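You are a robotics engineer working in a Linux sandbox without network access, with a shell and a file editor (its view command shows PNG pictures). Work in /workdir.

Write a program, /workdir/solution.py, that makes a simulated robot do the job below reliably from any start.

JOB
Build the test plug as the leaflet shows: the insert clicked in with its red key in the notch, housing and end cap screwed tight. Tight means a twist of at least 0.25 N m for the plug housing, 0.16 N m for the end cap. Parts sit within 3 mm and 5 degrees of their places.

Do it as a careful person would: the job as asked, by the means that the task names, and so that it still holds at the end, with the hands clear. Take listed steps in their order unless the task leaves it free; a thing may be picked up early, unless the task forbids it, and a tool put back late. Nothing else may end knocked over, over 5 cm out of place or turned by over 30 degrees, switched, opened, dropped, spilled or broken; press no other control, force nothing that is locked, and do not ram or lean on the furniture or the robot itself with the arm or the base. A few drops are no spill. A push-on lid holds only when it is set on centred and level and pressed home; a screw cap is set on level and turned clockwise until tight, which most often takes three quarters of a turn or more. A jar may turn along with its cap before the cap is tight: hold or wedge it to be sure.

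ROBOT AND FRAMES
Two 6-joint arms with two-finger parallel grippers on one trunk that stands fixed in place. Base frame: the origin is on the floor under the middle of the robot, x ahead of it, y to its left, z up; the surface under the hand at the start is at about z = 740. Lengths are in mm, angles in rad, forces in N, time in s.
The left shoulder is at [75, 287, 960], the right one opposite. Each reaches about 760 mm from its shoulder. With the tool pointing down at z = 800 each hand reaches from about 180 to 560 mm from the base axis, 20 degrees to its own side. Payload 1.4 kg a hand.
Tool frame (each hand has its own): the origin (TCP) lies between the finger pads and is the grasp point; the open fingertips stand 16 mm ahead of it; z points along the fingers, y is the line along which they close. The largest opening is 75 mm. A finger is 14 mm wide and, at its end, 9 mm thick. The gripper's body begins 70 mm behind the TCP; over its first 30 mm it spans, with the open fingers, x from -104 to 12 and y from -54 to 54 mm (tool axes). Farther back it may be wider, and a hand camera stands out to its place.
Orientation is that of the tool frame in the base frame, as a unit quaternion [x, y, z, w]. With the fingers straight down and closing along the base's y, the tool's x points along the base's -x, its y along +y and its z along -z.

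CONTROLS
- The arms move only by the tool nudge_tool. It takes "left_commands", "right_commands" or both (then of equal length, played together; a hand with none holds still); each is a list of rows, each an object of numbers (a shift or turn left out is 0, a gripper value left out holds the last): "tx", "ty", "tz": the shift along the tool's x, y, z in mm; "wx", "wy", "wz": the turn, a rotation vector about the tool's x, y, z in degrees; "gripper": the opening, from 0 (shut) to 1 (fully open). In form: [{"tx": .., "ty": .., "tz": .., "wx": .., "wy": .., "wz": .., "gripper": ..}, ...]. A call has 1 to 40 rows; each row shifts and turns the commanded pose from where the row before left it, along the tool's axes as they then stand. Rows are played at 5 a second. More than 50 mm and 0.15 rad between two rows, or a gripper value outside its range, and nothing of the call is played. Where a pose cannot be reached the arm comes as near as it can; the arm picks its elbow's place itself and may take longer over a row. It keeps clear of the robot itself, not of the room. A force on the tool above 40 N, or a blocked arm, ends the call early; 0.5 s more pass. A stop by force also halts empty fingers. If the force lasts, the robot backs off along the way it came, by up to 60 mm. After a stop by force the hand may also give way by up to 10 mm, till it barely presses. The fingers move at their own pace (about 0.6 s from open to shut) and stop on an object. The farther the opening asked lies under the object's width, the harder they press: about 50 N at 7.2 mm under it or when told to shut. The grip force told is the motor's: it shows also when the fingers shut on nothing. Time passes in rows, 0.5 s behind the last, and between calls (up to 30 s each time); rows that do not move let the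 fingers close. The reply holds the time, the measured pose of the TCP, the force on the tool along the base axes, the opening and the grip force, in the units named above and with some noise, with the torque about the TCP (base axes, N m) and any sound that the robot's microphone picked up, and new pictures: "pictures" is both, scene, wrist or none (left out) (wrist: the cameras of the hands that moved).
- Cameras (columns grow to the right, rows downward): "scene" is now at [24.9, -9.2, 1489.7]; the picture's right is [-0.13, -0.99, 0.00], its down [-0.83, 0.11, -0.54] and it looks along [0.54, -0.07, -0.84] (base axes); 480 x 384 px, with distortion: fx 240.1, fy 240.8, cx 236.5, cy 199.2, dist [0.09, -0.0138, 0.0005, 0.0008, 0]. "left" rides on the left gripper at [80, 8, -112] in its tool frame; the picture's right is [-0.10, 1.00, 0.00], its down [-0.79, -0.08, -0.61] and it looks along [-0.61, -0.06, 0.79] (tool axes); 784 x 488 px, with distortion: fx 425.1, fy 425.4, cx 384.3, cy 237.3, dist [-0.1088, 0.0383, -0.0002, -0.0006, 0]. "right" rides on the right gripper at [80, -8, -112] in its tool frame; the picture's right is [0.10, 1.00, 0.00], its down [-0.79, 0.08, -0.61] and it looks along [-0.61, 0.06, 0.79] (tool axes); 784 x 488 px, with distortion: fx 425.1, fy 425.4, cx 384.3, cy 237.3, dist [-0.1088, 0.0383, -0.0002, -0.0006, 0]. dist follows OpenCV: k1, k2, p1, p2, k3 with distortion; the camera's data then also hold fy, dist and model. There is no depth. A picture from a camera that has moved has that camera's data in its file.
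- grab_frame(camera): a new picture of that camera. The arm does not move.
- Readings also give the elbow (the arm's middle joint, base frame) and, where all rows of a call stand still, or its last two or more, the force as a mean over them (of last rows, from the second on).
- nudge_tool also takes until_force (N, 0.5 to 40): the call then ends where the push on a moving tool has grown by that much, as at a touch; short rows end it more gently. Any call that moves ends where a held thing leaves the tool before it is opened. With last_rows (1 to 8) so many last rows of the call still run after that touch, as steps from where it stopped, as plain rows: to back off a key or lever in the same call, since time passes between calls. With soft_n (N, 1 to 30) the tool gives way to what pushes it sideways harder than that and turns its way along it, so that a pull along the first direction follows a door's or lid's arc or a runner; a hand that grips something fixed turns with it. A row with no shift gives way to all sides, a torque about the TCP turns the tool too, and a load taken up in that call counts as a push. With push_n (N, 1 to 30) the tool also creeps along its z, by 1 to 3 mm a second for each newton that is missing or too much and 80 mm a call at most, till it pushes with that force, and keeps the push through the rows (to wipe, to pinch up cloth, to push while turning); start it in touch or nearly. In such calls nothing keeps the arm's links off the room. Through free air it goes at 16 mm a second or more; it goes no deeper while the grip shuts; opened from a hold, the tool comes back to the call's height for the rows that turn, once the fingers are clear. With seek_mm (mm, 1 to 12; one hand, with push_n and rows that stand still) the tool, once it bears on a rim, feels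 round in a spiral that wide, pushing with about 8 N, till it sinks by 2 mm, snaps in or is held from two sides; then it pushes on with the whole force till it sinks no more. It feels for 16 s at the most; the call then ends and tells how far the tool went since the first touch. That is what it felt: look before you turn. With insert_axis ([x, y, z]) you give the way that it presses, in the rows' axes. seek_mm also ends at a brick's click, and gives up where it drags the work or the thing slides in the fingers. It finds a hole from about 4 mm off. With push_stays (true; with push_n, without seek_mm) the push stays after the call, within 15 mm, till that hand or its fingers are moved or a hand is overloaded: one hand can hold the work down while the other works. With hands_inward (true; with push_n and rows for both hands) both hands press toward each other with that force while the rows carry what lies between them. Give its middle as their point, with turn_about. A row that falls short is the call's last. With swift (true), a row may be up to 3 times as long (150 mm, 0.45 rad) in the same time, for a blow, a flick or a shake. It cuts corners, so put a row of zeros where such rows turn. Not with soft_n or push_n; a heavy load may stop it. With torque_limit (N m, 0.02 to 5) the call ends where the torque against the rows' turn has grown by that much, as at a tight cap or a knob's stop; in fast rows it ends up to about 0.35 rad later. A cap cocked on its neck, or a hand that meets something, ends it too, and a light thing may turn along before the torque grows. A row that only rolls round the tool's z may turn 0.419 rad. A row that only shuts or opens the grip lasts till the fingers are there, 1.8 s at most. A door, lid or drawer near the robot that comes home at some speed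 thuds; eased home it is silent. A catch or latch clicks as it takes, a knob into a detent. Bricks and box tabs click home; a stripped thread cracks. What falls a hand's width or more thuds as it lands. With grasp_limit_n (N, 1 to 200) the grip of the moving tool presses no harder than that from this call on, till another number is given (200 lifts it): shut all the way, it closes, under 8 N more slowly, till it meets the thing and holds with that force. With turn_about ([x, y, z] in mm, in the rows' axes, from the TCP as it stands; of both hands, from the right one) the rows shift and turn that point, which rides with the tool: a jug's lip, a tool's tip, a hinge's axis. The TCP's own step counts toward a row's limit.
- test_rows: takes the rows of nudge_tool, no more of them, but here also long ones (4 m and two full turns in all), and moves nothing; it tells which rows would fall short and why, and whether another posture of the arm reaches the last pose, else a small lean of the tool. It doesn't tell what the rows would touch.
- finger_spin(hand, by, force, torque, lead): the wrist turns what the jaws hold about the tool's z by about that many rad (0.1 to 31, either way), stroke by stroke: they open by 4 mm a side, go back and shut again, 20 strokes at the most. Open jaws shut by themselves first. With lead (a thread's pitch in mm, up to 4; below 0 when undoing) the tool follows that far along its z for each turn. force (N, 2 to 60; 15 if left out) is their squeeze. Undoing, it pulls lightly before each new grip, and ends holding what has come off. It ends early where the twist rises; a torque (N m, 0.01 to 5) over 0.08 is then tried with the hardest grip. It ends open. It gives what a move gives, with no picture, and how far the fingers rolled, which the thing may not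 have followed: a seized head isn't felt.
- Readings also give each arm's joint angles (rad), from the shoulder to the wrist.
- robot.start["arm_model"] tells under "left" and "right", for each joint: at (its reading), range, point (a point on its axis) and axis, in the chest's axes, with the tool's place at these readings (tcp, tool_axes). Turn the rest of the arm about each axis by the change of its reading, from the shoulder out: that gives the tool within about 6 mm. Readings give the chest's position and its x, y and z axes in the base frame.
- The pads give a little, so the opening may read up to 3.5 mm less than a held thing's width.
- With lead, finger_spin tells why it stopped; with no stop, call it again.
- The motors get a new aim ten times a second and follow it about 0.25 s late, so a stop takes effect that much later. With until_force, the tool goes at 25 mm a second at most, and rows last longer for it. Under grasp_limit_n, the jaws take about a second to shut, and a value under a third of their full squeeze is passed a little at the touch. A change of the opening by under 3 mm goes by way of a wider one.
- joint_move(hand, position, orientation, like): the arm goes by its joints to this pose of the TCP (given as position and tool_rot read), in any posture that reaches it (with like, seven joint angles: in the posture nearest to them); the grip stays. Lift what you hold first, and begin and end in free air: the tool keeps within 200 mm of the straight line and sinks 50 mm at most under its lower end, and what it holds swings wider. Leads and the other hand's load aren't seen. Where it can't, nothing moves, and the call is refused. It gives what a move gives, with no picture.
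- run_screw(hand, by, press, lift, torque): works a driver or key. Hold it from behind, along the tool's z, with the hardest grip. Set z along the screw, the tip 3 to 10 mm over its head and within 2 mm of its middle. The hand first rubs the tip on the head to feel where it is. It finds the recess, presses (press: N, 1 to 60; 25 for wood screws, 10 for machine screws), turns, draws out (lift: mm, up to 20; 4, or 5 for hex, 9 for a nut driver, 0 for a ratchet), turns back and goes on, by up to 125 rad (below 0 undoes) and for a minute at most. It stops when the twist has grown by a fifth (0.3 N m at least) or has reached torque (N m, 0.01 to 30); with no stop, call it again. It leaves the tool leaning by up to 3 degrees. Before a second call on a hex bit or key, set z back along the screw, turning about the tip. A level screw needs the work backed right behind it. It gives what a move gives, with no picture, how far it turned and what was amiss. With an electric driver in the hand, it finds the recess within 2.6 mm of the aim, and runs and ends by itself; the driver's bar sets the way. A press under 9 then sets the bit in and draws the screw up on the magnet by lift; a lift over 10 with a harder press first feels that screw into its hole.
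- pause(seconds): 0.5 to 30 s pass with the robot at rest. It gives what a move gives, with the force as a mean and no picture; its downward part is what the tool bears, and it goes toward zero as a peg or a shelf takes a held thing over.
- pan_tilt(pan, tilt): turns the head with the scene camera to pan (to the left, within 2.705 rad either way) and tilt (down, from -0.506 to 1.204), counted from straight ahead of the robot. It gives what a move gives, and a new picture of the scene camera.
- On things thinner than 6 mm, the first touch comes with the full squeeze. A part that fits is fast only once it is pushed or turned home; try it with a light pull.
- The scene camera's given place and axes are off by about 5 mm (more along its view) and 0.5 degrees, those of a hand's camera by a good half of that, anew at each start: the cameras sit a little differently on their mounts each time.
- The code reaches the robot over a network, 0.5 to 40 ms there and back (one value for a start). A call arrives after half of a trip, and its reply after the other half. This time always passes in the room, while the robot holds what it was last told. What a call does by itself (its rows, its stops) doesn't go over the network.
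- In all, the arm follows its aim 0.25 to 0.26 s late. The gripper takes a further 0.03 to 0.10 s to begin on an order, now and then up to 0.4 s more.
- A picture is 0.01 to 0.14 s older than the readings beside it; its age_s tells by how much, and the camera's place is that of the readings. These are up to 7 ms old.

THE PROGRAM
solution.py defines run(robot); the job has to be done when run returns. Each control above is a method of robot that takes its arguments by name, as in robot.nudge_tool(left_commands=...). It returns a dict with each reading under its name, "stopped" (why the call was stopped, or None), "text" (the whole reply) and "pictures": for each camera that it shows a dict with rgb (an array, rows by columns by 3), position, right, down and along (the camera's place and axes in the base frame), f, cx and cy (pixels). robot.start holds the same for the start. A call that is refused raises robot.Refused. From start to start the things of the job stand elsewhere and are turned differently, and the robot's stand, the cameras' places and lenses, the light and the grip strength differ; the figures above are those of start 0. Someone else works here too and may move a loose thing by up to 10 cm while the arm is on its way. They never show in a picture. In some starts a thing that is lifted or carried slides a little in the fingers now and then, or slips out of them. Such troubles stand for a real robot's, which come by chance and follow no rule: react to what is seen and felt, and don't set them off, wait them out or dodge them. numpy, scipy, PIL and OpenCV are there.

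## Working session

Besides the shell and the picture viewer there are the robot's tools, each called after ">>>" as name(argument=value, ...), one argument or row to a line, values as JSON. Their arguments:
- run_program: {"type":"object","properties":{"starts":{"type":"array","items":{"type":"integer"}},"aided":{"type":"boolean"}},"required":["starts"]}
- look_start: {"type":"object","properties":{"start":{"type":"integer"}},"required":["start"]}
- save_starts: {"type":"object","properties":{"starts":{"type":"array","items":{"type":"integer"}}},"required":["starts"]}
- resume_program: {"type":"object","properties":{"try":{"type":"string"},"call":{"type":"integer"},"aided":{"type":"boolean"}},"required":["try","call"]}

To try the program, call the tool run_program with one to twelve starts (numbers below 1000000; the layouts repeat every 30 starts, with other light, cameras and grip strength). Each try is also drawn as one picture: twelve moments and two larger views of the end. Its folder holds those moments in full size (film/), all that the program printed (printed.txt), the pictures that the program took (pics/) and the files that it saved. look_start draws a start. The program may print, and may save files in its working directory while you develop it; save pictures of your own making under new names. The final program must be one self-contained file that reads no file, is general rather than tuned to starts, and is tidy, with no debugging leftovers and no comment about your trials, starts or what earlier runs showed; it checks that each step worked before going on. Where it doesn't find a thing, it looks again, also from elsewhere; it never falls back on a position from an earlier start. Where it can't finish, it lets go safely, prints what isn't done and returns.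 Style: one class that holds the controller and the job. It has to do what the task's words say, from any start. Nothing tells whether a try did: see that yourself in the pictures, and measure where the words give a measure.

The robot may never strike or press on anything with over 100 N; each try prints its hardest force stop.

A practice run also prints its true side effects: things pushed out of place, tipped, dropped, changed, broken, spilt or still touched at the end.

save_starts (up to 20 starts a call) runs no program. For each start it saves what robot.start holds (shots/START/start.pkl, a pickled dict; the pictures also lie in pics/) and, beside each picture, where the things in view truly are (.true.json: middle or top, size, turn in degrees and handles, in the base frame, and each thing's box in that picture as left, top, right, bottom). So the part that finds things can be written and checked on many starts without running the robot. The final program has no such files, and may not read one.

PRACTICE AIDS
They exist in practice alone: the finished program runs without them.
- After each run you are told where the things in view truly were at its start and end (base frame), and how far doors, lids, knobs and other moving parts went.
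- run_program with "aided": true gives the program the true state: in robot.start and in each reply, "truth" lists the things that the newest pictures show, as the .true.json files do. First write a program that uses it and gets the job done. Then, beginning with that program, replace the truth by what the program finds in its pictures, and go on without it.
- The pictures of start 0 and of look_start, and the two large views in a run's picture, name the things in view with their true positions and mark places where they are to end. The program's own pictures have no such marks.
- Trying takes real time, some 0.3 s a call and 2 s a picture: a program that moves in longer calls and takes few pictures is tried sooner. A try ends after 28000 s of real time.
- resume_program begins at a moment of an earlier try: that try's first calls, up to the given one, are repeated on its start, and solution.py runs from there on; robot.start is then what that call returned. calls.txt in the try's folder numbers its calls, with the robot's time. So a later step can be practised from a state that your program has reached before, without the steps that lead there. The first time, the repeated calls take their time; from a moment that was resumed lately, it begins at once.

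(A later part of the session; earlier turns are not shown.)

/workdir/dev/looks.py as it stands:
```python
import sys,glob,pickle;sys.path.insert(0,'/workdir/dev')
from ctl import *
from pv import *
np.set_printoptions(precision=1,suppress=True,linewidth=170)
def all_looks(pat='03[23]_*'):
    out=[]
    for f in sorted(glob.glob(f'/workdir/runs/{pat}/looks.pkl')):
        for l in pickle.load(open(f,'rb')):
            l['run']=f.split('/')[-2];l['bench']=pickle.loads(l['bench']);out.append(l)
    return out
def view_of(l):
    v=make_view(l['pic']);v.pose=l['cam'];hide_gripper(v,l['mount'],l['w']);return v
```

```bash
cd /workdir; cat dev/room.py dev/near.py dev/full.py dev/edlib.py dev/sm.py dev/ovs.py dev/meta.py dev/rv.py
```

```text
from near import *

DOWN = np.diag([-1.0, 1.0, -1.0, 1.0])
AZIMUTHS = np.radians(np.arange(0, 360, 15))
TILTS = np.radians((np.arange(0, 360, 5) + 180) % 360 - 180)


def pointing(azimuth, tilt):
    """The tool with its camera looking along the azimuth, and its fingers tilted that way from straight down."""
    azimuth, tilt = (np.asarray(angle, float)[..., None] for angle in (azimuth, tilt))
    return frame(rotvec=azimuth * UP) @ frame(rotvec=tilt * (0, -1, 0)) @ DOWN


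def raised(pose, height):
    return frame(np.asarray(height, float)[..., None] * UP) @ pose


def block(pose, x, y, low, high, radius=0.0):
    """An obstacle: a box of half widths x and y, grown sideways by a radius."""
    return inverse(pose @ frame((0, 0, (low + high) / 2))), np.array([x, y, (high - low) / 2]), radius


def clearance(points, obstacles):
    """The distance of each point from the nearest obstacle."""
    nearest = np.full(points.shape[:-1], 1e3, np.float32)
    for to_local, half, radius in obstacles:
        x, y, z = np.moveaxis(np.abs(points @ np.float32(to_local[:3, :3].T) + np.float32(to_local[:3, 3])) - np.float32(half), -1, 0)
        side = np.hypot(np.maximum(x, 0), np.maximum(y, 0)) + np.minimum(np.maximum(x, y), 0) - np.float32(radius)
        nearest = np.minimum(nearest, np.hypot(np.maximum(side, 0), np.maximum(z, 0)) + np.minimum(np.maximum(side, z), 0))
    return nearest


def hand_balls(opening):
    """Balls (x, y, z, radius) in the tool's axes that fill the fingers, the gripper's body and the camera."""
    finger = [(5.2, 0, 16, 0), (-5.3, 0, 16, 0), (6, 3, 16, 0), (-5, 3, 16, 0), (6, 5, 2, 0), (-8, 5, 2, 1), (-17, 1, 3, 1),
              (6, 8, -12, 1), (-12, 8, -12, 2), (-30, 2, -12, 2), (9, 12, -30, 3), (-18, 12, -30, 3), (-45, 4, -29, 3),
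              (13, 18, -52, 5), (-20, 18, -52, 5), (-62, 8, -50, 5)]
    fingers = [(x, side * (y + opening / 2), z, radius) for x, y, z, radius in finger for side in (-1, 1)]
    body = [(x, y, -80, 14) for x in (-94, -70, -46, -22, 2) for y in (-44, -15, 15, 44)]
    camera = [(80, -8, -112, 15), (80, 8, -112, 15), (55, 0, -116, 18), (28, 0, -120, 20)]
    return np.array(fingers + body + camera + [(-44, 0, -125, 58), (-44, 0, -170, 55)], float)
from scene import *

TWINS = {"housing": "sleeve", "sleeve": "housing"}


def find_spin(view, pose):
    """Turns the insert's pose about its axis till the key and the wire loops lie on their colours."""
    maps, arc = colour_maps(view), np.linspace(-0.3, np.pi + 0.3, 11)
    loop = np.stack([5 + 0 * arc, 3 * np.cos(arc), 45.5 + 3 * np.sin(arc)], axis=1)
    yellow, black, white = (apply(frame(rotvec=np.radians(angle) * UP), loop) for angle in (-30, 90, 210))
    key = np.vstack([grid_of([13.3], (-0.8, 0, 0.8), range(25, 38, 2)), grid_of((14, 15.5), (-1.2, 1.2), (17, 20, 22.5))])
    poses = pose @ frame(rotvec=np.radians(np.arange(0, 360, 0.5))[:, None] * UP)
    eyes, rating = (inverse(poses) @ view.pose)[:, :3, 3], 0
    for image, points, weight in ((share(maps.red, 0, 0.7), key, 2 * share(unit(eyes * (1, 1, 0))[:, 0], -0.5, -0.1)),
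                                  (share(maps.orange - np.abs(maps.red), 0.05, 0.5), yellow, 1),
                                  (share(maps.blue, 0.6, 0.1), np.vstack([black, white]), 0.7)):
        image = cv2.GaussianBlur(image * (view.hidden == 0), (0, 0), 1.3)
        rating = rating + weight * sample(image, pixels_of(view, apply(poses, points))).mean(axis=1)
    return poses[rating.argmax()]


def resting_poses(name):
    """The ways in which a part can rest, in groups: standing, leaning on a low edge, lying, upside down."""
    radius, height = SIZES[name]
    leans = [(0, 1), (0.28, 8)] + [(np.pi / 2, 24)] * (name != "ring") + [(np.pi, 1)] * (name in ("cap", "housing"))
    return [frame(UP * (radius * np.sin(lean) + height / 2 * abs(np.cos(lean))), np.arange(count)[:, None] * 2 * np.pi / count * UP)
            @ frame(rotvec=(0, lean, 0)) @ frame(-height / 2 * UP) for lean, count in leans]


def refit(view, name, pose, span, shift, rise, lean, fixture=None):
    """Fits a part near a pose that is known to within a shift and a rise (mm), and a lean (rad)."""
    outline = outline_of(name) if fixture is None else outline_at_fixture(name, inverse(fixture) @ pose)
    result = snap(view, outline, pose, span, (shift, shift, rise, lean, lean, lean), SIZES[name][1] / 2, 1 + int(span > 4))
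    if name == "insert":
        result.pose = find_spin(view, result.pose)
    return result


def recognise(view, name, place, span):
    """The best fit of a part that rests, in any way, within span (mm) of a place on the bench."""
    outline, blurred, sharp, tint = outline_of(name), slopes(view, 4), slopes(view, 2), colour_maps(view).tint
    radius, height = SIZES[name]
    steps, fine_steps = np.arange(-span, span + 0.1, 3.0), np.arange(-1.5, 1.6, 1.5)
    coarse, fine, fits = grid_of(steps, steps, [0]), grid_of(fine_steps, fine_steps, [0]), []
    for group in resting_poses(name):
        found = []
        for pose in frame(place) @ group:
            rows = outline(apply(inverse(pose), view.pose[:3, 3]))
            ratings = match_shifts(view, pose, rows[::2], coarse, blurred)
            for index in peaks(ratings, coarse, 4, 6):
                ratings = match_shifts(view, pose, rows, coarse[index] + fine, sharp)
                found.append((ratings.max(), frame(coarse[index] + fine[ratings.argmax()]) @ pose))
        for _, pose in sorted(found, key=lambda pair: -pair[0])[:3]:
            result = fit(view, outline, pose, pose, (10, 10, 4, 0.1, 0.1, 0.1), height / 2)
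            result.merit *= 1 if result.pose[2, 2] > 0.8 else 0.87
            if name in TWINS:
                result.merit *= share(mean_at(view, tint, result.pose[None], drum(0.6 * radius, 0.3 * height, 0.7 * height)), 1, 0.22)[0]
            fits.append(result)
        if max(result.merit for result in fits) > 0.74 and len(fits) > 3 and name != "cap":
            break
    best = max(fits, key=lambda result: result.merit)
    if name == "insert":
        best.pose = find_spin(view, best.pose)
    return best
from dbg import *
from ctl import *
from shape import draw
np.set_printoptions(precision=1,suppress=True,linewidth=170)
def lean(P): return np.degrees(P[:2,2])
class Dev(PlugBuilder):
    last=None;line_=''
    def trace(s,tag,view,x,outline=None):
        n=s.robot.n
        if view is not None:
            if view.rgb is not s.last: s.last=view.rgb;s.im=None
            if outline: fits=[(x.pose,outline)];s.line_+=' f%.2f/%.2f'%(x.score,x.share)
            else:
                fits=[(r.pose,outline_of(k)) for k,r in x.items()]
                if tag=='held': s.line_+=''.join(' h%.2f/%.2f'%(r.score,r.share) for r in x.values())
                else:
                    log(n,tag,s.hand[0],*['%s %.2f/%.2f %s %s'%(k[0],r.score,r.share,r.pose[:3,3],lean(r.pose)) for k,r in x.items()],s.line_);s.line_=''
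            for P,ol in fits: s.im=draw(view,P,ol(apply(inverse(P),view.pose[:3,3])),s.im,2)
            if s.im is not None: cv2.imwrite('ov%03d.jpg'%n,s.im[::-1,::-1,::-1],[cv2.IMWRITE_JPEG_QUALITY,80])
        elif tag=='measure':
            log(n,'   at',x[:3,3],lean(x),'spin %.1f'%np.degrees(bearing(x[:3,0])) if s.held and s.held.name=='insert' else '',s.line_,'G',s.held.pose[:3,3] if s.held else '');s.line_=''
        elif tag=='plan': log(n,tag,x[0],'%.1f'%x[1],x[2],'az %.0f tilt %.0f'%x[3:5],'' if x[5] is None else ('PUT',x[5][:3,3]))
        else: log(n,tag,*(np.round(a,2).tolist() if isinstance(a,(float,np.floating,list)) else a for a in (x if isinstance(x,tuple) else (x,))))
    def look(s,hand):
        v=super().look(hand);arm=s.arms[hand]
        with open('meta.pkl','ab') as f: pickle.dump(dict(n=s.robot.n,h=hand,cam=v.pose,mount=arm.mount,w=s.opening(hand),held=s.held and dict(vars(s.held)),fixture=s.bench.fixture,built=dict(s.built),truth=s.robot.truth,known=dict(s.known)),f)
        return v
    def keep(s,tag):
        d={k:v for k,v in vars(s).items() if k not in('robot','last','im','reading')};pickle.dump((s.robot.n,d),open(f'state_{tag}.pkl','wb'))
    def install(s,name):
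        log('==',name,'call',s.robot.n,'t %.0f'%s.reading['t'],'setbacks',s.setbacks)
        if not s.setbacks: s.keep(name)
        super().install(name)
    def screw(s,name):
        s.keep(name+'_screw');log('== screw call',s.robot.n,'t %.0f'%s.reading['t']);super().screw(name)
def run(robot):
    t=time.time();b=Dev(Spy(robot))
    try: b.build()
    except Exception: log(traceback.format_exc());print('CRASH')
    log('END t %.0f real %.0f'%(b.reading['t'],time.time()-t))
def resumed(robot,run_dir,tag):
    n,d=pickle.load(open(f'/workdir/runs/{run_dir}/state_{tag}.pkl','rb'));b=Dev.__new__(Dev);vars(b).update(d);b.robot=Spy(robot,n);b.reading=robot.start;return b
class Ed:
    def __init__(s,name): s.p='/workdir/dev/'+name;s.s=open(s.p).read()
    def rep(s,a,b,n=1):
        assert s.s.count(a)==n,(s.s.count(a),a)
        s.s=s.s.replace(a,b)
    def between(s,a,b,new):
        assert s.s.count(a)==1,(s.s.count(a),a)
        i=s.s.index(a);j=s.s.index(b,i+1);s.s=s.s[:i]+new+s.s[j:]
    def save(s): open(s.p,'w').write(s.s)
"""sm.py run... : short summary of logs"""
import sys,glob,re
for pat in sys.argv[1:]:
  for d in sorted(glob.glob(f'/workdir/runs/{pat}*')):
    try: L=open(d+'/out.txt').read().split('\n')
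    except OSError: continue
    out=[];n=ex=0
    def flush():
        global n,ex
        if n or ex: out.append('(ex%d at%d)'%(ex,n))
        n=ex=0
    for l in L:
        w=l.split()+['']*4
        if w[0]=='==':
            flush();out.append('| '+(w[1]+'@'+w[3]))
        elif w[1]=='at': n+=1
        elif w[1]=='examine': ex+=1
        elif w[1]=='plan' and 'PUT' in l: out.append('PUT')
        elif w[1]=='ERROR': flush();out.append('\n     ERR@'+w[0]+' '+' '.join(w[2:])[:90].strip())
        elif w[0]=='!' and not re.search('snap|torque grew',l): out.append('\n     !'+l[4:110])
        elif w[0]=='END': flush();out.append(l)
        elif w[0]=='Traceback': out.append('TRACEBACK')
    print(d.split('/')[-1],*out)
"""ovs.py run n n n [-b x0,y0,x1,y1] [-s scale] : montage of overlays"""
from pv import *
a=sys.argv[1:];box=(480,220,1080,820);sc=.8
if '-b' in a: i=a.index('-b');box=tuple(map(int,a[i+1].split(',')));del a[i:i+2]
if '-s' in a: i=a.index('-s');sc=float(a[i+1]);del a[i:i+2]
d=sorted(glob.glob(f'/workdir/runs/{a[0]}'))[-1]
ims=[crop(cv2.imread(f'{d}/ov%03d.jpg'%int(n))[...,::-1],box,sc,n,False) for n in a[1:]]
grid(ims,max(1,min(len(ims),int(1500/ims[0].shape[1]))))
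import pickle
def metas(run):
    out=[]
    with open(f'/workdir/runs/{run}/meta.pkl','rb') as f:
        while True:
            try: out.append(pickle.load(f))
            except EOFError: return out
"""load the wrist views of a run, with meta"""
import json,glob
from meta import *
from ctl import *
from PIL import Image
np.set_printoptions(precision=1,suppress=True,linewidth=170)
def views(run,want=lambda m:True):
    M=metas(run);out=[]
    for h in HANDS:
        mm=[m for m in M if m['h']==h];js=sorted(glob.glob(f'/workdir/runs/{run}/pics/*_{h}.json'))
        js=[j for j in js if not j.endswith('.true.json')][1:]
        for m,j in zip(mm,js):
            if want(m):
                d=json.load(open(j));d['rgb']=np.array(Image.open(j[:-5]+'.png').convert('RGB'))
                v=make_view(d);v.pose=m['cam'].copy();hide_gripper(v,m['mount'],m['w']);m['tool']=m['cam']@inverse(m['mount']);out.append((m,v))
    return sorted(out,key=lambda p:p[0]['n'])
```

```bash
cd /workdir; cat dev/vis.py
```

```text
from types import SimpleNamespace

import cv2
import numpy as np
from scipy.ndimage import gaussian_filter1d
from scipy.optimize import least_squares
from scipy.spatial.transform import Rotation

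UP = np.array([0.0, 0.0, 1.0])

# Colour mixes (of red, green, blue) that are higher inside an edge than outside it.
ANY = (0.0, 0.0, 0.0)
BRIGHT = (0.33, 0.34, 0.33)
DARK = (-0.33, -0.34, -0.33)
BLUE = (-1.0, 0.0, 1.0)
NOT_BLUE = (1.0, 0.0, -1.0)
ORANGE = (1.0, 0.0, -1.0)
GREEN = (-0.7, 1.4, -0.7)
RED = (1.0, -1.0, 0.0)


def frame(position=(0, 0, 0), rotvec=(0, 0, 0)):
    """A pose as a 4 x 4 matrix; arrays of positions or turns give an array of poses."""
    position, rotvec = np.broadcast_arrays(np.asarray(position, float), np.asarray(rotvec, float))
    pose = np.zeros(position.shape[:-1] + (4, 4))
    pose[..., :3, :3] = Rotation.from_rotvec(np.array(rotvec).reshape(-1, 3)).as_matrix().reshape(pose[..., :3, :3].shape)
    pose[..., :3, 3], pose[..., 3, 3] = position, 1
    return pose


def frame_of_axes(position, axes):
    return frame(position, Rotation.from_matrix(np.array(axes, float).T).as_rotvec())


def inverse(pose):
    out = np.array(pose)
    out[..., :3, :3] = np.swapaxes(pose[..., :3, :3], -1, -2)
    out[..., :3, 3:] = -out[..., :3, :3] @ pose[..., :3, 3:]
    return out


def apply(pose, points):
    points = np.asarray(points, float) @ np.swapaxes(pose[..., :3, :3], -1, -2)
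    return points + (pose[:3, 3] if pose.ndim == 2 else pose[..., None, :3, 3])


def turn_of(pose):
    return Rotation.from_matrix(pose[..., :3, :3].reshape(-1, 3, 3)).as_rotvec().reshape(pose.shape[:-2] + (3,))


def gap_between(start, end):
    """Shift and turn, along the base axes, from one pose to another."""
    return np.concatenate([end[..., :3, 3] - start[..., :3, 3], turn_of(end @ inverse(start))], axis=-1)


def unit(vectors):
    vectors = np.asarray(vectors, float)
    return vectors / np.maximum(np.linalg.norm(vectors, axis=-1, keepdims=True), 1e-9)


def make_view(picture):
    """A picture with its colour cast and brightness evened out, and its camera's data."""
    rgb = picture["rgb"].astype(np.float32)
    sample = rgb[::4, ::4].reshape(-1, 3)
    level = sample.mean(axis=1)
    white = np.median(sample[(level >= np.percentile(level, 60)) & (level <= np.percentile(level, 90))], axis=0)
    pose = frame_of_axes(picture["position"], [picture[axis] for axis in ("right", "down", "along")])
    return SimpleNamespace(rgb=rgb * (200.0 / np.maximum(white, 20.0)).astype(np.float32), pose=pose,
                           focal=np.array([picture["f"], picture.get("fy", picture["f"])]),
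                           centre=np.array([picture["cx"], picture["cy"]]),
                           dist=np.array(picture.get("dist", np.zeros(5)), float),
                           hidden=np.zeros(rgb.shape[:2], np.uint8))


def project(view, points):
    """Pixels of points that are given in the camera's axes."""
    depth = np.maximum(points[..., 2], 1.0)
    x, y = np.clip(points[..., 0] / depth, -1.5, 1.5), np.clip(points[..., 1] / depth, -1.5, 1.5)
    k1, k2, p1, p2, k3 = view.dist
    r = x * x + y * y
    gain = 1 + r * (k1 + r * (k2 + r * k3))
    bent = np.stack([x * gain + 2 * p1 * x * y + p2 * (r + 2 * x * x),
                     y * gain + p1 * (r + 2 * y * y) + 2 * p2 * x * y], axis=-1)
    return bent * view.focal + view.centre


def rays(view, pixels):
    """Directions of pixels in the camera's axes."""
    pixels = np.asarray(pixels, float)
    out = np.concatenate([(pixels - view.centre) / view.focal, np.ones(pixels.shape[:-1] + (1,))], axis=-1)
    for _ in range(10):
        out[..., :2] += (pixels - project(view, out)) / view.focal
    return out


def sample(image, pixels, border=0, order=cv2.INTER_LINEAR):
    flat = pixels.reshape(-1, 2).astype(np.float32)
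    pad = -len(flat) % 1024
    grid = np.pad(flat, ((0, pad), (0, 0))).reshape(-1, 1024, 2)
    out = cv2.remap(image, grid, None, order, borderMode=cv2.BORDER_CONSTANT, borderValue=(border,) * 4)
    return out.reshape((-1,) + image.shape[2:])[:len(flat)].reshape(pixels.shape[:-1] + image.shape[2:])


# An outline is an array with one row for each edge point:
# place (3), direction along the edge (3), direction out of it (3), colour mix (3), weight (1).

def edge_rows(points, along, outward, colour, weight):
    rows = np.empty((len(points), 13))
    rows[:, 0:3], rows[:, 3:6], rows[:, 6:9], rows[:, 9:12], rows[:, 12] = points, along, outward, colour, weight
    return rows


def line_edge(start, end, outward, colour, weight=1.0, spacing=2.5):
    start, end = np.array(start, float), np.array(end, float)
    count = max(2, int(np.linalg.norm(end - start) / spacing))
    share = (np.arange(count)[:, None] + 0.5) / count
    return edge_rows(start + share * (end - start), unit(end - start), outward, colour, weight)


def box_edge(x0, x1, y0, y1, z, colour, weight=1.0, trim=1.5):
    return np.vstack([line_edge((x0, y0 + trim, z), (x0, y1 - trim, z), (-1, 0, 0), colour, weight),
                      line_edge((x1, y0 + trim, z), (x1, y1 - trim, z), (1, 0, 0), colour, weight),
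                      line_edge((x0 + trim, y0, z), (x1 - trim, y0, z), (0, -1, 0), colour, weight),
                      line_edge((x0 + trim, y1, z), (x1 - trim, y1, z), (0, 1, 0), colour, weight)])


def circle_edge(radius, z, colour, weight=1.0, count=40, centre=(0, 0)):
    angle = (np.arange(count) + 0.5) * 2 * np.pi / count
    out = np.stack([np.cos(angle), np.sin(angle), 0 * angle], axis=1)
    return edge_rows(out * radius + (*centre, z), np.cross(UP, out), out, colour, weight)


def flank_edge(eye, low, high, colour, weight=1.0):
    """The two sides of a cone between (radius, z) pairs, as seen from the eye."""
    slope = (high[0] - low[0]) / (high[1] - low[1])
    cosine = (low[0] + slope * (eye[2] - low[1])) / max(np.hypot(eye[0], eye[1]), 1e-6)
    if abs(cosine) > 0.95:
        return np.empty((0, 13))
    sides = []
    for sign in (-1, 1):
        angle = np.arctan2(eye[1], eye[0]) + sign * np.arccos(cosine)
        out = np.array([np.cos(angle), np.sin(angle), 0.0])
        sides.append(line_edge(out * low[0] + low[1] * UP, out * high[0] + high[1] * UP, out, colour, weight, 2.0))
    return np.vstack(sides)


def facing(rows, eye):
    """Above 0 where the edge's outer side is turned toward the eye."""
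    return np.sum(rows[:, 6:9] * unit((eye - rows[:, :3]) * (1, 1, 0)), axis=1)


def in_sight(rows, eye, solid):
    """The rows that the thing itself does not cover."""
    steps = np.cumsum(np.linspace(0.8, 3.5, 36))[:, None, None]
    return rows[~solid(rows[:, :3] + steps * unit(eye - rows[:, :3])).any(axis=0)]


def pixels_of(view, points):
    return project(view, apply(inverse(view.pose), points))


def on_picture(view, pose, rows):
    """Pixels and outward normals of outline rows, for a thing at this pose."""
    pixels, ahead, outside = (pixels_of(view, apply(pose, rows[:, :3] + 0.1 * step)) for step in (0, rows[:, 3:6], rows[:, 6:9]))
    normal = unit(ahead - pixels)[:, ::-1] * (1, -1)
    return pixels, normal * np.where(np.sum(normal * (outside - pixels), axis=1) < 0, -1, 1)[:, None]


def contrast(slope, colours):
    """How much a change of colour along the outward normal looks like the edge that is sought."""
    signed = -np.sum(slope * colours, axis=-1)
    plain = np.sqrt(np.mean(slope ** 2, axis=-1))
    return np.where(np.any(colours != 0, axis=-1), np.maximum(signed, 0), plain)


def scan_edges(view, pose, rows, centre, reach):
    """Scans the picture across an outline, in half pixels.

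    For each row and offset: the strength of the edge that lies there, its exact offset, and whether the place is covered.
    The jacobian tells how the rows move in the picture as the thing shifts, and turns about a centre.
    """
    pixels, normals = on_picture(view, pose, rows)
    offsets = np.arange(-2 * np.ceil(reach) - 5, 2 * np.ceil(reach) + 5.1) / 2
    across = pixels[:, None] + offsets[None, :, None] * normals[:, None]
    along = normals[:, None, ::-1] * (1, -1)
    profile = sum(sample(view.rgb, across + step * along, order=cv2.INTER_CUBIC) for step in (-1.5, 0, 1.5)) / 3
    sharp = np.sqrt(np.mean(gaussian_filter1d(profile, 1.3, axis=1, order=1) ** 2, axis=-1))
    strength = np.minimum(2 * sharp, contrast(5 * gaussian_filter1d(profile, 2.5, axis=1, order=1), rows[:, None, 9:12]))
    strength[:, :4] = strength[:, -4:] = 0
    covered = cv2.dilate(sample(view.hidden, across, 1, cv2.INTER_NEAREST), np.ones((1, 7), np.uint8)) > 0
    before, after = np.roll(sharp, 1, 1), np.roll(sharp, -1, 1)
    shift = np.clip(0.5 * (before - after) / np.minimum(before - 2 * sharp + after, -1e-6), -0.5, 0.5)
    points = apply(pose, rows[:, :3])
    moves = [np.broadcast_to(axis, points.shape) for axis in np.eye(3)] + [np.cross(axis, points - centre) for axis in np.eye(3)]
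    jacobian = np.sum((pixels_of(view, points + 1e-4 * np.array(moves)) - pixels) * normals, axis=-1).T / 1e-4
    return SimpleNamespace(offsets=offsets, strength=strength * ((sharp >= before) & (sharp > after) & ~covered),
                           exact=offsets + shift / 2, covered=covered, jacobian=jacobian, weight=rows[:, 12])


def turned_shape(profile, colour):
    """A turned part. Its profile goes round the section, outside upward: (radius, z, crease colour, weight)."""
    corners = np.array([row[:2] for row in profile], float)
    section = np.zeros((400, 160), np.uint8)
    cv2.fillPoly(section, [np.round((corners + (1, 1)) * 64).astype(np.int32)], 1, shift=4)
    section = cv2.erode(section, np.ones((3, 3), np.uint8)) > 0

    def solid(points):
        column = np.clip(4 * np.hypot(points[..., 0], points[..., 1]) + 4.5, 0, 159).astype(int)
        return section[np.clip(4 * points[..., 2] + 4.5, 0, 399).astype(int), column]

    return SimpleNamespace(profile=profile, corners=corners, colour=colour, solid=solid,
                           radius=corners[:, 0].max(), height=corners[:, 1].max())


def turned_rows(shape, eye):
    """All circles and flanks of a turned part, with the direction in which each points out of the material."""
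    rows, bisectors = [], []
    sides = np.roll(shape.corners, -1, axis=0) - shape.corners
    normals = unit(sides[:, ::-1] * (1, -1))
    for i, (radius, z, colour, weight) in enumerate(shape.profile):
        if weight > 0:
            rows.append(circle_edge(radius, z, colour, weight))
            bisector = unit(normals[i] + normals[i - 1])
            bisectors.append(rows[-1][:, 6:9] * bisector[0] + UP * bisector[1])
        if radius > 0 and sides[i, 1] > 3:
            rows.append(flank_edge(eye, shape.corners[i], shape.corners[i] + sides[i], ANY))
            bisectors.append(rows[-1][:, 6:9])
    return np.vstack(rows), np.vstack(bisectors)


def turned_outline(shape, eye):
    rows, bisectors = turned_rows(shape, eye)
    toward = unit(eye - rows[:, :3])
    steps = np.cumsum(np.linspace(0.6, 3.0, 36))[:, None, None]
    seen = ~shape.solid(rows[:, :3] + steps * toward).any(axis=0)
    free = ~shape.solid(rows[:, :3] + 0.5 * bisectors - steps * toward).any(axis=0)
    rows[free, 6:9], rows[free, 9:12], rows[free, 12] = bisectors[free], shape.colour, 1.3
    return rows[seen]


def slopes(view, blur):
    smooth = cv2.GaussianBlur(view.rgb, (0, 0), blur)
    clear = (cv2.dilate(view.hidden, np.ones((5, 5), np.uint8)) == 0)[..., None] * np.float32(blur / 8)
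    return cv2.Sobel(smooth, -1, 1, 0) * clear, cv2.Sobel(smooth, -1, 0, 1) * clear


def match_shifts(view, pose, rows, shifts, gradient):
    """How well the outline matches the picture when the thing is moved by each of the shifts."""
    _, normals = on_picture(view, pose, rows)
    pixels = pixels_of(view, apply(pose, rows[:, :3]) + shifts[:, None])
    right, down = (sample(image, pixels) for image in gradient)
    nx, ny = (normals[:, i, None].astype(np.float32) for i in (0, 1))
    colours = rows[:, 9:12].astype(np.float32)
    strength = np.maximum(contrast(right * nx + down * ny, colours)
                          - np.sqrt(np.mean((down * nx - right * ny) ** 2, axis=-1)), 0)
    return strength / (strength + 5) @ rows[:, 12] / rows[:, 12].sum()


def peaks(ratings, places, count, apart):
    """The indices of the best ratings whose places lie apart."""
    found, ratings = [], ratings.copy()
    for _ in range(count):
        found.append(ratings.argmax())
        ratings[np.linalg.norm(places - places[found[-1]], axis=1) < apart] = -np.inf
    return sorted(set(found), key=found.index)


def boldest_step(scan, gap, stiffness, reach):
    """Tries a swarm of steps, and returns the one that lays most of the outline on edges."""
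    random, jacobian, bins = np.random.default_rng(0), np.float32(scan.jacobian), len(scan.offsets)
    found = np.float32(np.where(scan.covered, 0.4, scan.strength / (scan.strength + 4)) * scan.weight[:, None])
    motion = jacobian.T @ (jacobian * scan.weight[:, None]) / scan.weight.sum()
    steps, first = np.zeros((1, 6)), np.arange(len(found)) * bins
    for count, spread, width in ((10000, 0.25 * reach, 1.5), (40, 0.6, 1.2), (40, 0.4, 1.0), (40, 0.25, 0.9)):
        gain = np.max([np.roll(found, shift, axis=1) * np.float32(np.exp(-0.125 * (shift / width) ** 2))
                       for shift in range(-6, 7)], axis=0)
        scatter = np.linalg.cholesky(np.linalg.inv(motion / spread ** 2 + np.diag(stiffness)))
        steps = steps[:, None] + (random.normal(size=(len(steps), count, 6)) * (np.arange(count) > 0)[:, None]) @ scatter.T
        index = np.clip(np.float32(2 * steps) @ jacobian.T + np.float32(bins / 2), 0, bins - 1).astype(np.int32)
        merit = 0.4 * gain.take(index + first).sum(axis=-1) - 0.5 * (steps - gap) ** 2 @ stiffness
        best = np.argsort(-merit[0])[:48] if len(steps) == 1 else np.arange(len(steps)) * count + merit.argmax(axis=1)
        steps, merit = steps.reshape(-1, 6)[best], merit.ravel()[best]
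    return steps[merit.argmax()]


def nearest_step(scan, gap, stiffness, reach):
    """The step that lays the outline on the nearest edges, how much of it then lies on them, and how much is in view."""
    merit = scan.strength / (scan.strength + 8) * np.exp(-0.5 * (scan.offsets / (0.7 * reach)) ** 2)
    best = np.arange(len(merit)), merit.argmax(axis=1)
    offset, strength, jacobian = scan.exact[best], scan.strength[best], scan.jacobian
    shown, step = scan.weight * ~scan.covered[:, len(scan.offsets) // 2], np.zeros(6)
    for _ in range(3):
        weight = (shown * strength / (strength + 5) / max(0.7, 0.4 * reach) ** 2
                  / (1 + ((offset - jacobian @ step) / (0.4 * reach)) ** 2) ** 2)
        step = np.linalg.solve(jacobian.T @ (jacobian * weight[:, None]) + np.diag(stiffness),
                               jacobian.T @ (weight * offset) + stiffness * gap)
    found = strength / (strength + 2) * np.exp(-0.5 * ((offset - jacobian @ step) / 0.9) ** 2)
    return step, shown @ found / max(shown.sum(), 1e-6), shown.sum() / scan.weight.sum()


def fit(view, outline, pose, prior, sigma, height=0, reaches=(10, 5, 2, 1.5, 1.5)):
    """Moves a thing's pose till its outline lies on the picture's edges.

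    sigma tells how far the point at a height on its axis may shift, and the thing turn, from prior (base axes).
    The result holds the pose, the share of the outline that was found, and the share that was in view.
    """
    pivot, stiffness = frame(height * UP), 1 / np.array(sigma, float) ** 2
    for reach in reaches:
        centre = apply(pose, height * UP)
        scan = scan_edges(view, pose, outline(apply(inverse(pose), view.pose[:3, 3])), centre, reach)
        gap = gap_between(pose @ pivot, prior @ pivot)
        if reach > 4:
            step = boldest_step(scan, gap, stiffness, reach)
        else:
            step, score, seen = nearest_step(scan, gap, stiffness, reach)
        pose = frame(centre + step[:3], step[3:]) @ frame(-centre) @ pose
    return SimpleNamespace(pose=pose, score=score, share=seen, merit=score * min(1, 0.5 + seen) - 0.01 * gap ** 2 @ stiffness)


def snap(view, outline, pose, span, sigma, height=0, starts=2):
    """Seeks a thing within span (mm) of a pose across the line of sight, and fits it there."""
    sight = unit(apply(pose, height * UP) - view.pose[:3, 3])
    across = unit(np.cross(sight, view.pose[:3, 1]))
    step = max(1.0, span / 12)
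    steps = np.arange(-span, span + 0.1, step)
    shifts = grid_of(steps, steps, [0]) @ np.array([across, np.cross(sight, across), sight])
    stiffness = 1 / np.array(sigma[:3], float) ** 2
    shifts -= np.outer(shifts @ (stiffness * sight) / (stiffness @ sight ** 2), sight)
    ratings = match_shifts(view, pose, outline(apply(inverse(pose), view.pose[:3, 3])), shifts, slopes(view, 1.5 + step))
    return max((fit(view, outline, frame(shifts[index]) @ pose, pose, sigma, height)
                for index in peaks(ratings, shifts, starts, 3.5)), key=lambda result: result.merit)


FINGER_TIP, FINGER_HEEL, FINGER_ROOT = (5.2, 0.15, 16.0), (-5.3, 0.1, 15.8), (-43.8, 0.4, -27.7)
FINGER_NAIL, FINGER_KNEE = (6.2, 2.6, 16.0), (6.0, 7.7, -11.6)


def finger_points(points, side, opening):
    return (np.array(points) + (0, opening / 2, 0)) * (1, side, 1)


def finger_outline(opening):
    rows = []
    for side in (-1, 1):
        tip, heel, root, nail, knee = finger_points(
            [FINGER_TIP, FINGER_HEEL, FINGER_ROOT, FINGER_NAIL, FINGER_KNEE], side, opening)
        for start, end, first, last, count, outward in ((tip, heel, 0.2, 0.8, 4, (0, -side, 0)),
                                                        (heel, root, 0.05, 0.4, 10, (0, -side, 0)),
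                                                        (nail, knee, 0.1, 0.9, 16, (0, side, 0)),
                                                        (tip, nail, 0.3, 0.7, 3, (1, 0, 0))):
            points = start + np.linspace(first, last, count)[:, None] * (end - start)
            rows.append(edge_rows(points, unit(end - start), outward, DARK, 1.0))
    return np.vstack(rows)


def grid_of(xs, ys, zs):
    return np.stack(np.meshgrid(xs, ys, zs), axis=-1).reshape(-1, 3)


def find_mount(view, mount, opening):
    """The hand camera's true place in the tool's axes, from where the fingertips stand in its picture."""
    rows, tool = finger_outline(opening), view.pose @ inverse(mount)
    shifts = grid_of(np.arange(-9, 9.1, 0.5), np.arange(-9, 9.1, 0.5), np.arange(-9, 9.1, 3)) @ view.pose[:3, :3].T
    first = frame(shifts[match_shifts(view, tool, rows, shifts, slopes(view, 1.5)).argmax()]) @ tool
    result = fit(view, lambda eye: rows, first, tool, (3, 3, 3, 0.005, 0.005, 0.005), reaches=(4, 3, 2, 1.5, 1.5))
    return inverse(result.pose) @ view.pose


def hide(view, points, margin):
    """Marks the convex hull of points (camera's axes) as covered."""
    hull = cv2.convexHull(np.round(project(view, points)).astype(np.int32))
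    cv2.fillConvexPoly(view.hidden, hull, 1)
    cv2.polylines(view.hidden, [hull], True, 1, 2 * margin + 1)


def hide_gripper(view, mount, opening):
    for side in (-1, 1):
        for points in ([FINGER_TIP, FINGER_HEEL, FINGER_NAIL, FINGER_KNEE, FINGER_ROOT],
                       [FINGER_KNEE, FINGER_ROOT, (8, 25, -53), (8, 25, -70), (-60, 0, -60), (6, 0, -70)]):
            hide(view, apply(inverse(mount), finger_points(points, side, opening)), 2)
    hide(view, apply(inverse(mount), grid_of((9, -40), (-62, 62), (-59, -72))), 2)


# The fixture's frame: the origin on the plug's axis at the foot of the plate, x toward the label and the notch.
FOOT, PLATE, BLOCK, FLANGE, RIM = 2.8, 8.0, 32.3, 59.1, 72.4

SHAPES = {
    "insert": turned_shape([(-1, 0, ANY, 0), (12.96, 0, ANY, 0.5), (12.96, 37.6, ANY, 0.5), (9.2, 37.6, ANY, 0.3),
                            (9.2, 42.6, ANY, 0.5), (-1, 42.6, ANY, 0)], BLUE),
    "sleeve": turned_shape([(9.53, 0, DARK, 0.4), (12.57, 0, ANY, 0.5), (12.57, 21.0, ANY, 0.5), (9.53, 21.0, DARK, 0.8)], ANY),
    "housing": turned_shape([(17, 0, ANY, 0), (21, 0, ANY, 0.5), (21, 31.7, ANY, 0), (17, 49.2, ANY, 1), (12.08, 49.2, ANY, 0),
                             (12.08, 61.4, ANY, 1), (8.93, 61.4, ANY, 1.5), (8.93, 46, ANY, 0)], ANY),
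    "cap": turned_shape([(12.5, 0, ANY, 1), (16.9, 0, ANY, 0.5), (16.9, 15.2, ANY, 0.3), (15.05, 19.4, ANY, 0.7),
                         (-1, 19.4, ANY, 0), (-1, 15, ANY, 0), (12.5, 15, ANY, 0)], ORANGE),
}
SEATS = {"ring": 59.1, "insert": 50.2, "sleeve": 87.7, "housing": 63.7, "cap": 112.8}


def ring_outline(eye):
    """The ring's section is a square with round corners."""
    middle = circle_edge(19.2, 2.0, GREEN)
    across = unit(np.cross(middle[:, 3:6], eye - middle[:, :3]))
    offset = across * (0.87 + 0.92 * (np.hypot(across[:, 0], across[:, 1]) + np.abs(across[:, 2])))[:, None]
    return np.vstack([edge_rows(middle[:, :3] + side * offset, middle[:, 3:6], side * across, GREEN, 1.0) for side in (-1, 1)])


def outline_of(name):
    return ring_outline if name == "ring" else lambda eye: turned_outline(SHAPES[name], eye)


def in_fixture(points, built):
    """Whether points lie in the fixture, or in a part that is built on it (built is a dict of their heights)."""
    radius, z = np.hypot(points[..., 0], points[..., 1]), points[..., 2]
    inside = (np.abs(points[..., 0]) < 30.3) & (np.abs(points[..., 1]) < 37) & (z < BLOCK - 0.4)
    inside |= (radius < 21) & (z < FLANGE - 0.3) | (radius < 16.6) & (radius > 13.6) & (z < RIM - 0.3)
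    for name in SHAPES.keys() & built.keys():
        inside |= SHAPES[name].solid(points - built[name] * UP)
    return inside


def fixture_outline(eye, built):
    """The edges of the fixture and of the parts that are built on it."""
    top = box_edge(-50, 50, -65, 65, PLATE, BLUE, 1, 4)
    block = box_edge(-29.8, 29.8, -35.9, 35.9, BLOCK, NOT_BLUE, 0.7, 2)
    rows = [top[facing(top, eye) < 0], block[facing(block, eye) < 0], box_edge(34.0, 46.3, -28.2, 28.2, 9.5, BRIGHT)]
    rows += [circle_edge(1.77, 13.1, DARK, 1.5, 8, (x, y)) for x in (-38.1, 38.1) for y in (-53.15, 53.15)]
    rows += [line_edge((22, side * 2.5, BLOCK), (28.5, side * 2.5, BLOCK), (0, side, 0), RED, 1, 1.5) for side in (-1, 1)]
    if "insert" not in built:
        rows += [circle_edge(13.25, RIM, DARK), circle_edge(16.8, RIM, ANY, 0.3)]
    for name in (name for name in SHAPES if name in built):
        part = turned_outline(SHAPES[name], eye - built[name] * UP)
        part[:, 2] += built[name]
        rows.append(part[part[:, 2] > RIM + 0.5])
    return in_sight(np.vstack(rows), eye, lambda points: in_fixture(points, built))


def outline_at_fixture(name, pose):
    """A part's outline, without what the fixture covers of it at this pose in the fixture's frame."""
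    in_bore = name == "insert" and np.hypot(*pose[:2, 3]) < 8 and pose[2, 3] > 40

    def solid(points):
        points = apply(pose, points)
        return in_fixture(points, {}) if name == "ring" else (points[..., 2] < RIM + 1) & in_bore

    return lambda eye: in_sight(outline_of(name)(eye), eye, solid)
```

```bash
cd /workdir; cat dev/arm.py dev/scene.py dev/dbg.py dev/tplan.py
```

```text
from vis import *


def make_arm(model, chest):
    used = [i for i, axis in enumerate(model["axis"]) if np.any(axis)]
    low, high = np.array(model["range"])[used].T
    return SimpleNamespace(used=used, zero=np.array(model["at"])[used], low=low, high=high, errors=np.zeros(6),
                           points=apply(chest, np.array(model["point"])[used]),
                           axes=unit(np.array(model["axis"])[used] @ chest[:3, :3].T),
                           tool=chest @ frame_of_axes(model["tcp"], model["tool_axes"]))


def chain(arm, joints):
    """For rows of joint angles: the tool's poses, the joints' places, and how the tool moves with each joint."""
    pose, places, axes = np.tile(np.eye(4), (len(joints), 1, 1)), [], []
    for point, axis, angle in zip(arm.points, arm.axes, (joints - arm.zero).T):
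        places.append(pose[:, :3, :3] @ point + pose[:, :3, 3])
        axes.append(pose[:, :3, :3] @ axis)
        turn = frame(rotvec=angle[:, None] * axis)
        turn[:, :3, 3] = point - turn[:, :3, :3] @ point
        pose = pose @ turn
    pose, places, axes = pose @ arm.tool, np.stack(places, axis=1), np.stack(axes, axis=1)
    return pose, places, np.concatenate([np.cross(axes, pose[:, None, :3, 3] - places), axes], axis=2)


def bearing(vectors):
    return np.arctan2(vectors[..., 1], vectors[..., 0])


def solve(arm, poses, seed=None, margin=0.06):
    """True joint angles for an array of tool poses, and which poses they reach within the joints' ranges."""
    joints = np.zeros((len(poses), 6)) + ((0, 0.4, 1.7, 0.9, 1.57, 0) if seed is None else seed)
    if seed is None:
        swing = bearing(poses[:, :3, 3] - arm.points[0]) - bearing(arm.points[3] - arm.points[0])
        joints[:, 0] = arm.zero[0] + arm.axes[0, 2] * ((swing + np.pi) % (2 * np.pi) - np.pi)
    scale, missed = np.array([1, 1, 1, 200, 200, 200.0]), np.ones(len(poses), bool)
    for _ in range(24):
        index = np.flatnonzero(missed)
        if not len(index):
            break
        tools, _, motion = chain(arm, joints[index])
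        gap, motion = gap_between(tools, poses[index]) * scale, motion * scale
        step = np.linalg.solve(motion @ np.swapaxes(motion, 1, 2) + 100 * np.eye(6), motion @ gap[..., None])[..., 0]
        step /= np.maximum(np.abs(step).max(axis=1, keepdims=True) / 0.5, 1)
        joints[index] = np.clip(joints[index] + step, arm.low + arm.errors + margin, arm.high + arm.errors - margin)
        missed[index] = np.linalg.norm(gap, axis=1) > 0.1
    return joints, ~missed
from arm import *

TABLE = 740.0
BOARD, RAILS = (36.0, 160.0, 6.0), 15.0
SIZES = {"ring": (21.2, 4.2), "insert": (13, 49), "sleeve": (12.6, 21), "housing": (21, 61.4), "cap": (17, 19.4)}
SHEET_LEAN, SHEET_WIDTH, SHEET_HEIGHT = np.radians(27), 420.0, 297.0


def share(values, none, full):
    return np.clip((values - none) / (full - none), 0, 1)


def colour_maps(view):
    red, green, blue = np.moveaxis(view.rgb, -1, 0)
    level = np.maximum(view.rgb.max(axis=-1), 40)
    return SimpleNamespace(grey=view.rgb.mean(axis=-1), blue=(blue - red) / level, orange=(red - blue) / level,
                           green=(green - np.maximum(red, blue)) / level, red=(red - green) / level,
                           tint=np.ptp(view.rgb, axis=-1) / level)


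def mean_at(view, image, poses, points):
    """For each pose, the mean of an image over points that move with the pose."""
    return np.concatenate([sample(image, project(view, apply(inverse(view.pose) @ some, points))).mean(axis=1)
                           for some in np.array_split(poses, 1 + len(poses) // 8000)])


def poses_round(middle, spans, steps):
    """Poses on a grid of shifts along x and y and turns about z."""
    grid = grid_of(*(np.arange(-span, span + step / 2, step) for span, step in zip(spans, steps)))
    return middle @ frame(grid * (1, 1, 0), grid * UP)


def best_pose(rate, middle, spans, steps):
    """The pose near middle that is rated highest, and its rating."""
    for _ in range(3):
        poses = poses_round(middle, spans, steps)
        ratings = rate(poses)
        middle, spans, steps = poses[ratings.argmax()], np.multiply(steps, 4 / 3), np.divide(steps, 3)
    return middle, ratings.max()


def rectangle(x, y, z, count=5):
    """Points on the four sides of a rectangle, side by side."""
    along = np.linspace(-0.85, 0.85, count)
    return [grid_of([side * x], y * along, [z]) for side in (-1, 1)] + [grid_of(x * along, [side * y], [z]) for side in (-1, 1)]


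def find_board(view):
    """The peg board, a dark strip on the light bench. Its x points to the robot's side."""
    maps, (x, y, z) = colour_maps(view), BOARD
    dark, light = share(maps.grey, 165, 115) * share(maps.tint, 0.45, 0.3), share(maps.grey, 115, 165)

    def rate(poses):
        inside = mean_at(view, dark, poses, np.vstack(rectangle(x - 5, y - 5, z)))
        likely = inside >= np.sort(inside)[-min(len(poses), 8000)]
        sides = [mean_at(view, light, poses[likely], side) for side in rectangle(x + 6, y + 6, z - 2, 9)]
        inside[likely] += np.mean(sides, axis=0)
        return inside / 2

    pose, rating = best_pose(rate, frame((480, 0, TABLE)), (300, 450, np.pi / 2), (10, 10, 0.1))
    return pose @ frame(rotvec=UP * np.pi * (pose[:2, 0] @ pose[:2, 3] > 0)), rating


def find_fixture(view, middle, spans, steps):
    """The fixture, a blue plate with a light block and a label."""
    maps = colour_maps(view)
    blue = share(maps.blue, 0.1, 0.4)
    plate = np.vstack(rectangle(46, 61, PLATE)[2:] + [grid_of((-45, 45), (-55, -42, 42, 55), [PLATE]),
                                                     grid_of((-20, 0, 20), (-50, 50), [PLATE])])
    plain = np.vstack(rectangle(56, 71, 2) + rectangle(24, 30, BLOCK, 3) + [grid_of([40], np.linspace(-22, 22, 9), [9.5])])
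    bore = grid_of((-5, 5), (-5, 5), [RIM])

    def rate(poses):
        rating = mean_at(view, blue, poses, plate)
        likely = rating >= np.sort(rating)[-min(len(poses), 8000)]
        rating[likely] += (1.5 * mean_at(view, 1 - blue, poses[likely], plain)
                           + 0.5 * mean_at(view, share(maps.grey, 160, 40) * (1 - blue), poses[likely], bore))
        return rating / 3

    return best_pose(rate, middle, spans, steps)


def on_sheet(places):
    """Points on the leaflet's printed face. Its frame lies at the middle of the lower edge, with x to the front."""
    return apply(frame(rotvec=(0, -SHEET_LEAN, 0)), np.pad(places, ((0, 0), (1, 0))))


def find_leaflet(view, board):
    """The leaflet, which leans behind the board, from the colours of its print."""
    maps = colour_maps(view)
    marks = [(share(maps.orange, 0.25, 0.7), [(151, 69), (51, 114), (-13, 132), (-49, 102)]),
             (share(maps.blue, 0.05, 0.4), [(114, 90), (114, 50), (188, 90), (188, 50), (151, 98), (15, 50), (65, 39), (85, 53),
                                            (-180, 197), (-130, 188), (-110, 203), (53, 228), (89, 264)]),
             (share(maps.grey, 150, 70), [(y, 293) for y in range(-185, -40, 12)] + [(y, 136) for y in range(108, 200, 12)])]
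    marks = [(cv2.GaussianBlur(image, (0, 0), 1.2), on_sheet(places)) for image, places in marks]
    return best_pose(lambda poses: np.mean([mean_at(view, image, poses, points) for image, points in marks], axis=0),
                     board @ frame((-170, 0, 0)), (140, 240, 0.6), (8, 8, 0.06))


def find_brink(view, board, fixture):
    """The bench's front edge, as a frame on it whose x points off the bench."""
    grey = colour_maps(view).grey
    step = cv2.morphologyEx(cv2.GaussianBlur(grey, (0, 0), 0.7), cv2.MORPH_GRADIENT, np.ones((3, 3), np.uint8))
    sharp, line = step / (step + 12), grid_of([0], np.linspace(-450, 450, 90), [0])
    front = board @ frame((apply(inverse(board), fixture[:3, 3])[0] + 200, 0, 0))
    return best_pose(lambda poses: mean_at(view, sharp, poses, line) - mean_at(view, sharp, poses, line - (18, 0, 0)),
                     front, (130, 0, 0.3), (3, 1, 0.012))


def drum(radius, low, high, count=12):
    return np.vstack([circle_edge(radius, z, ANY, count=count)[:, :3] for z in (low, high)])


def middle_of(name, pose):
    return apply(pose, SIZES[name][1] / 2 * UP)


def hull_of(name, pose):
    radius, height = SIZES[name]
    return apply(pose, drum(radius, 0, height, 24))


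def oddness(view, board, size):
    """How far each pixel differs from the bare bench and the bare board; size is in pixels to the mm."""
    grey = colour_maps(view).grey
    corners = project(view, apply(inverse(view.pose) @ board, np.vstack(rectangle(*BOARD, 20) + [
        grid_of((-BOARD[0], BOARD[0]), (-BOARD[1], BOARD[1]), (0, BOARD[2]))])))
    cover = np.zeros(grey.shape, np.uint8)
    cv2.fillConvexPoly(cover, cv2.convexHull(np.round(corners * 16).astype(np.int32)), 1, shift=4)
    bare = np.float32((cv2.dilate(cover | view.hidden, np.ones((5, 5), np.uint8)) == 0) & (grey > 110))
    filled = (cv2.GaussianBlur(grey * bare, (0, 0), 60 * size) + 0.2) / (cv2.GaussianBlur(bare, (0, 0), 60 * size) + 1e-3)
    bench = cv2.medianBlur(np.uint8(np.clip(np.where(cover | view.hidden, filled, grey), 0, 255)), 2 * int(60 * size) + 1)
    expected = np.float32(np.where(cover, np.median(grey[cover > 0]) if cover.any() else 0, bench))
    slack = np.ones((2 * int(1 + 2 * size) + 1,) * 2, np.uint8)
    odd = np.maximum(np.maximum(grey - cv2.dilate(expected, slack), cv2.erode(expected, slack) - grey) - 6, 0)
    return odd / (odd + 25)


def find_spots(view, bench, names, shunned, known):
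    """The likeliest place of each named part, and its rating.

    Places where a part was sought in vain are shunned; the one where it was last known to be is favoured.
    """
    size = view.focal[0] * -view.pose[2, 2] / (view.pose[2, 3] - TABLE)
    maps = colour_maps(view)
    plain = share(maps.tint, 0.5, 0.3)
    grey = oddness(view, bench.board, size) * plain
    disc = cv2.getStructuringElement(cv2.MORPH_ELLIPSE, (2 * int(10 * size + 0.5) + 1,) * 2)
    holes = share(cv2.morphologyEx(maps.grey, cv2.MORPH_BLACKHAT, disc), 10, 110) * grey
    images = {"ring": share(maps.green, 0.03, 0.25), "cap": share(maps.orange, 0.3, 0.7) * share(maps.red, 0.1, 0.35),
              "insert": share(maps.blue, 0.3, 0.7), "housing": grey, "sleeve": grey}
    poses = poses_round(bench.board, (320, 440, 0), (3, 3, 1))
    poses = poses[apply(inverse(bench.brink), poses[:, :3, 3])[:, 0] < -15]
    local = apply(inverse(bench.board), poses[:, :3, 3])
    poses[:, 2, 3] += BOARD[2] * (np.abs(local[:, :2]) < BOARD[:2]).all(axis=1)
    weight = share(np.linalg.norm(local, axis=1), 480, 300)
    free, spots = np.float32(view.hidden == 0), {}
    for name in (name for name in images if name in names):
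        radius, height = SIZES[name]
        points = np.vstack([drum(0.7 * radius, 0.25 * height, 0.6 * height, 8), drum(0.3 * radius, 0.45 * height, 0.9 * height, 4)])
        rating = mean_at(view, images[name] * free, poses, drum(radius - 2, 4, 11) if name == "ring" else points)
        if images[name] is grey:
            around = mean_at(view, grey * free, poses, drum(radius + 6, 0.4 * height, 0.6 * height))
            rating *= 0.3 + 0.7 * mean_at(view, holes * free, poses, drum(3.5, height - 2, height, 3))
            rating *= 0.3 + around if name == "housing" else 1.2 - around
        for place in shunned.get(name, ()):
            rating[np.linalg.norm(poses[:, :2, 3] - place[:2], axis=1) < 25] = 0
        if name in known and images[name] is grey:
            rating[np.linalg.norm(poses[:, :2, 3] - middle_of(name, known[name])[:2], axis=1) < 25] *= 2.5
        best = np.argmax(weight * rating)
        spots[name] = poses[best], rating[best]
        outline = project(view, apply(inverse(view.pose) @ poses[best], drum(radius + 5, 0, height + 5)))
        free = np.minimum(free, cv2.fillConvexPoly(np.ones_like(free), cv2.convexHull(np.int32(outline.round())), 0.3))
    return spots


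def hide_scenery(view, fixture, leaflet, height):
    to_camera = inverse(view.pose)
    hide(view, apply(to_camera @ fixture, grid_of((-50, 50), (-65, 65), (-FOOT, PLATE))), 1)
    hide(view, apply(to_camera @ fixture, grid_of((-30, 30), (-36, 36), (PLATE, BLOCK))), 1)
    hide(view, apply(to_camera @ fixture, drum(22, BLOCK, height)), 1)
    hide(view, apply(to_camera @ leaflet, on_sheet([(y, z) for y in (-218, 0, 218) for z in (-8, 150, 310)])), 1)
"""development wrapper: logs calls, keeps pictures"""
import sys,pickle,time,os,traceback;sys.path.insert(0,'/workdir/dev')
import numpy as np
np.set_printoptions(precision=1,suppress=True,linewidth=170)
LOG=None
def log(*a):
    global LOG
    if LOG is None: LOG=open('out.txt','a')
    print(*a,file=LOG,flush=True)
NAMES={'sealing ring':'ring','spacer sleeve':'sleeve','contact insert':'insert','plug housing':'housing','end cap':'cap'}
class Spy:
    def __init__(s,robot,n=0): s.r=robot;s.start=robot.start;s.Refused=robot.Refused;s.n=n;s.truth={};s.pic=None
    def __getattr__(s,name):
        f=getattr(s.r,name)
        def call(**kw):
            r=f(**kw);s.n+=1
            if name=='grab_frame': s.pic=r['pictures'][kw['camera']];s.truth={NAMES.get(t['name'],t['name']):t for t in r.get('truth',[])}
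            else:
                x=[l for l in r['text'].split('\n') if not l.startswith(('t:','left_','right_','chest','head','left joints','right joints','stops so far'))]
                if x: log('   !',s.n,x)
            return r
        return call
from data import *
from ctl import *
import time
S=pickle.load(open('/workdir/dev/scenes.pkl','rb'))
LY={8:(-140,0),9:(0,0),22:(0,0)}
from looks import all_looks,view_of
L=all_looks();lying={}
for i,s in((37,9),(57,22),(32,8)):
    l=L[i];lying[s]=recognise(view_of(l),'insert',l['guess'][:3,3],32).pose
for s in (map(int,sys.argv[1:]) if sys.argv[1:] else range(30)):
    pic,T,d=scene(s);B,F,Lf,K=S[s];st=pickle.load(open(f'/workdir/shots/{s}/start.pkl','rb'))
    b=PlugBuilder(SimpleNamespace(start=st));b.bench=SimpleNamespace(board=B,fixture=F,leaflet=Lf,brink=K,shift=np.zeros(3),first=F);out=[]
    def tr(tag,v,x):
        if tag=='plan': out.append('%s %.0f %s t%.0f%s'%(x[0][0],x[1],x[2][0],x[4],'' if x[5] is None else ' PUT'))
        if tag=='stroke': out.append('(%s t%d n%d)'%(x[0][0],x[1][2],x[2]))
    b.trace=tr
    for n in PARTS:
        if n not in T: continue
        c=np.array(T[n]['centre'],float);P=frame([c[0],c[1],b.support(n,c)],UP*np.radians(T[n]['yaw']-90))
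        if n=='insert' and s in lying: P=lying[s];P=frame(c-middle_of(n,P))@P;P=raised(P,740-hull_of(n,P)[:,2].min())
        b.known[n]=b.loose[n]=P
    t=time.time()
    for n in PARTS:
        try:
            if n in b.known: b.plan(n)
        except RuntimeError as e: pass
        b.known.pop(n,0);b.loose.pop(n,0);b.built[n]=SEATS[n]
        if PARTS[n].torque: b.choose_stroke(n)
    print(s,' | '.join(out),'%.0fs'%(time.time()-t),flush=True)
```

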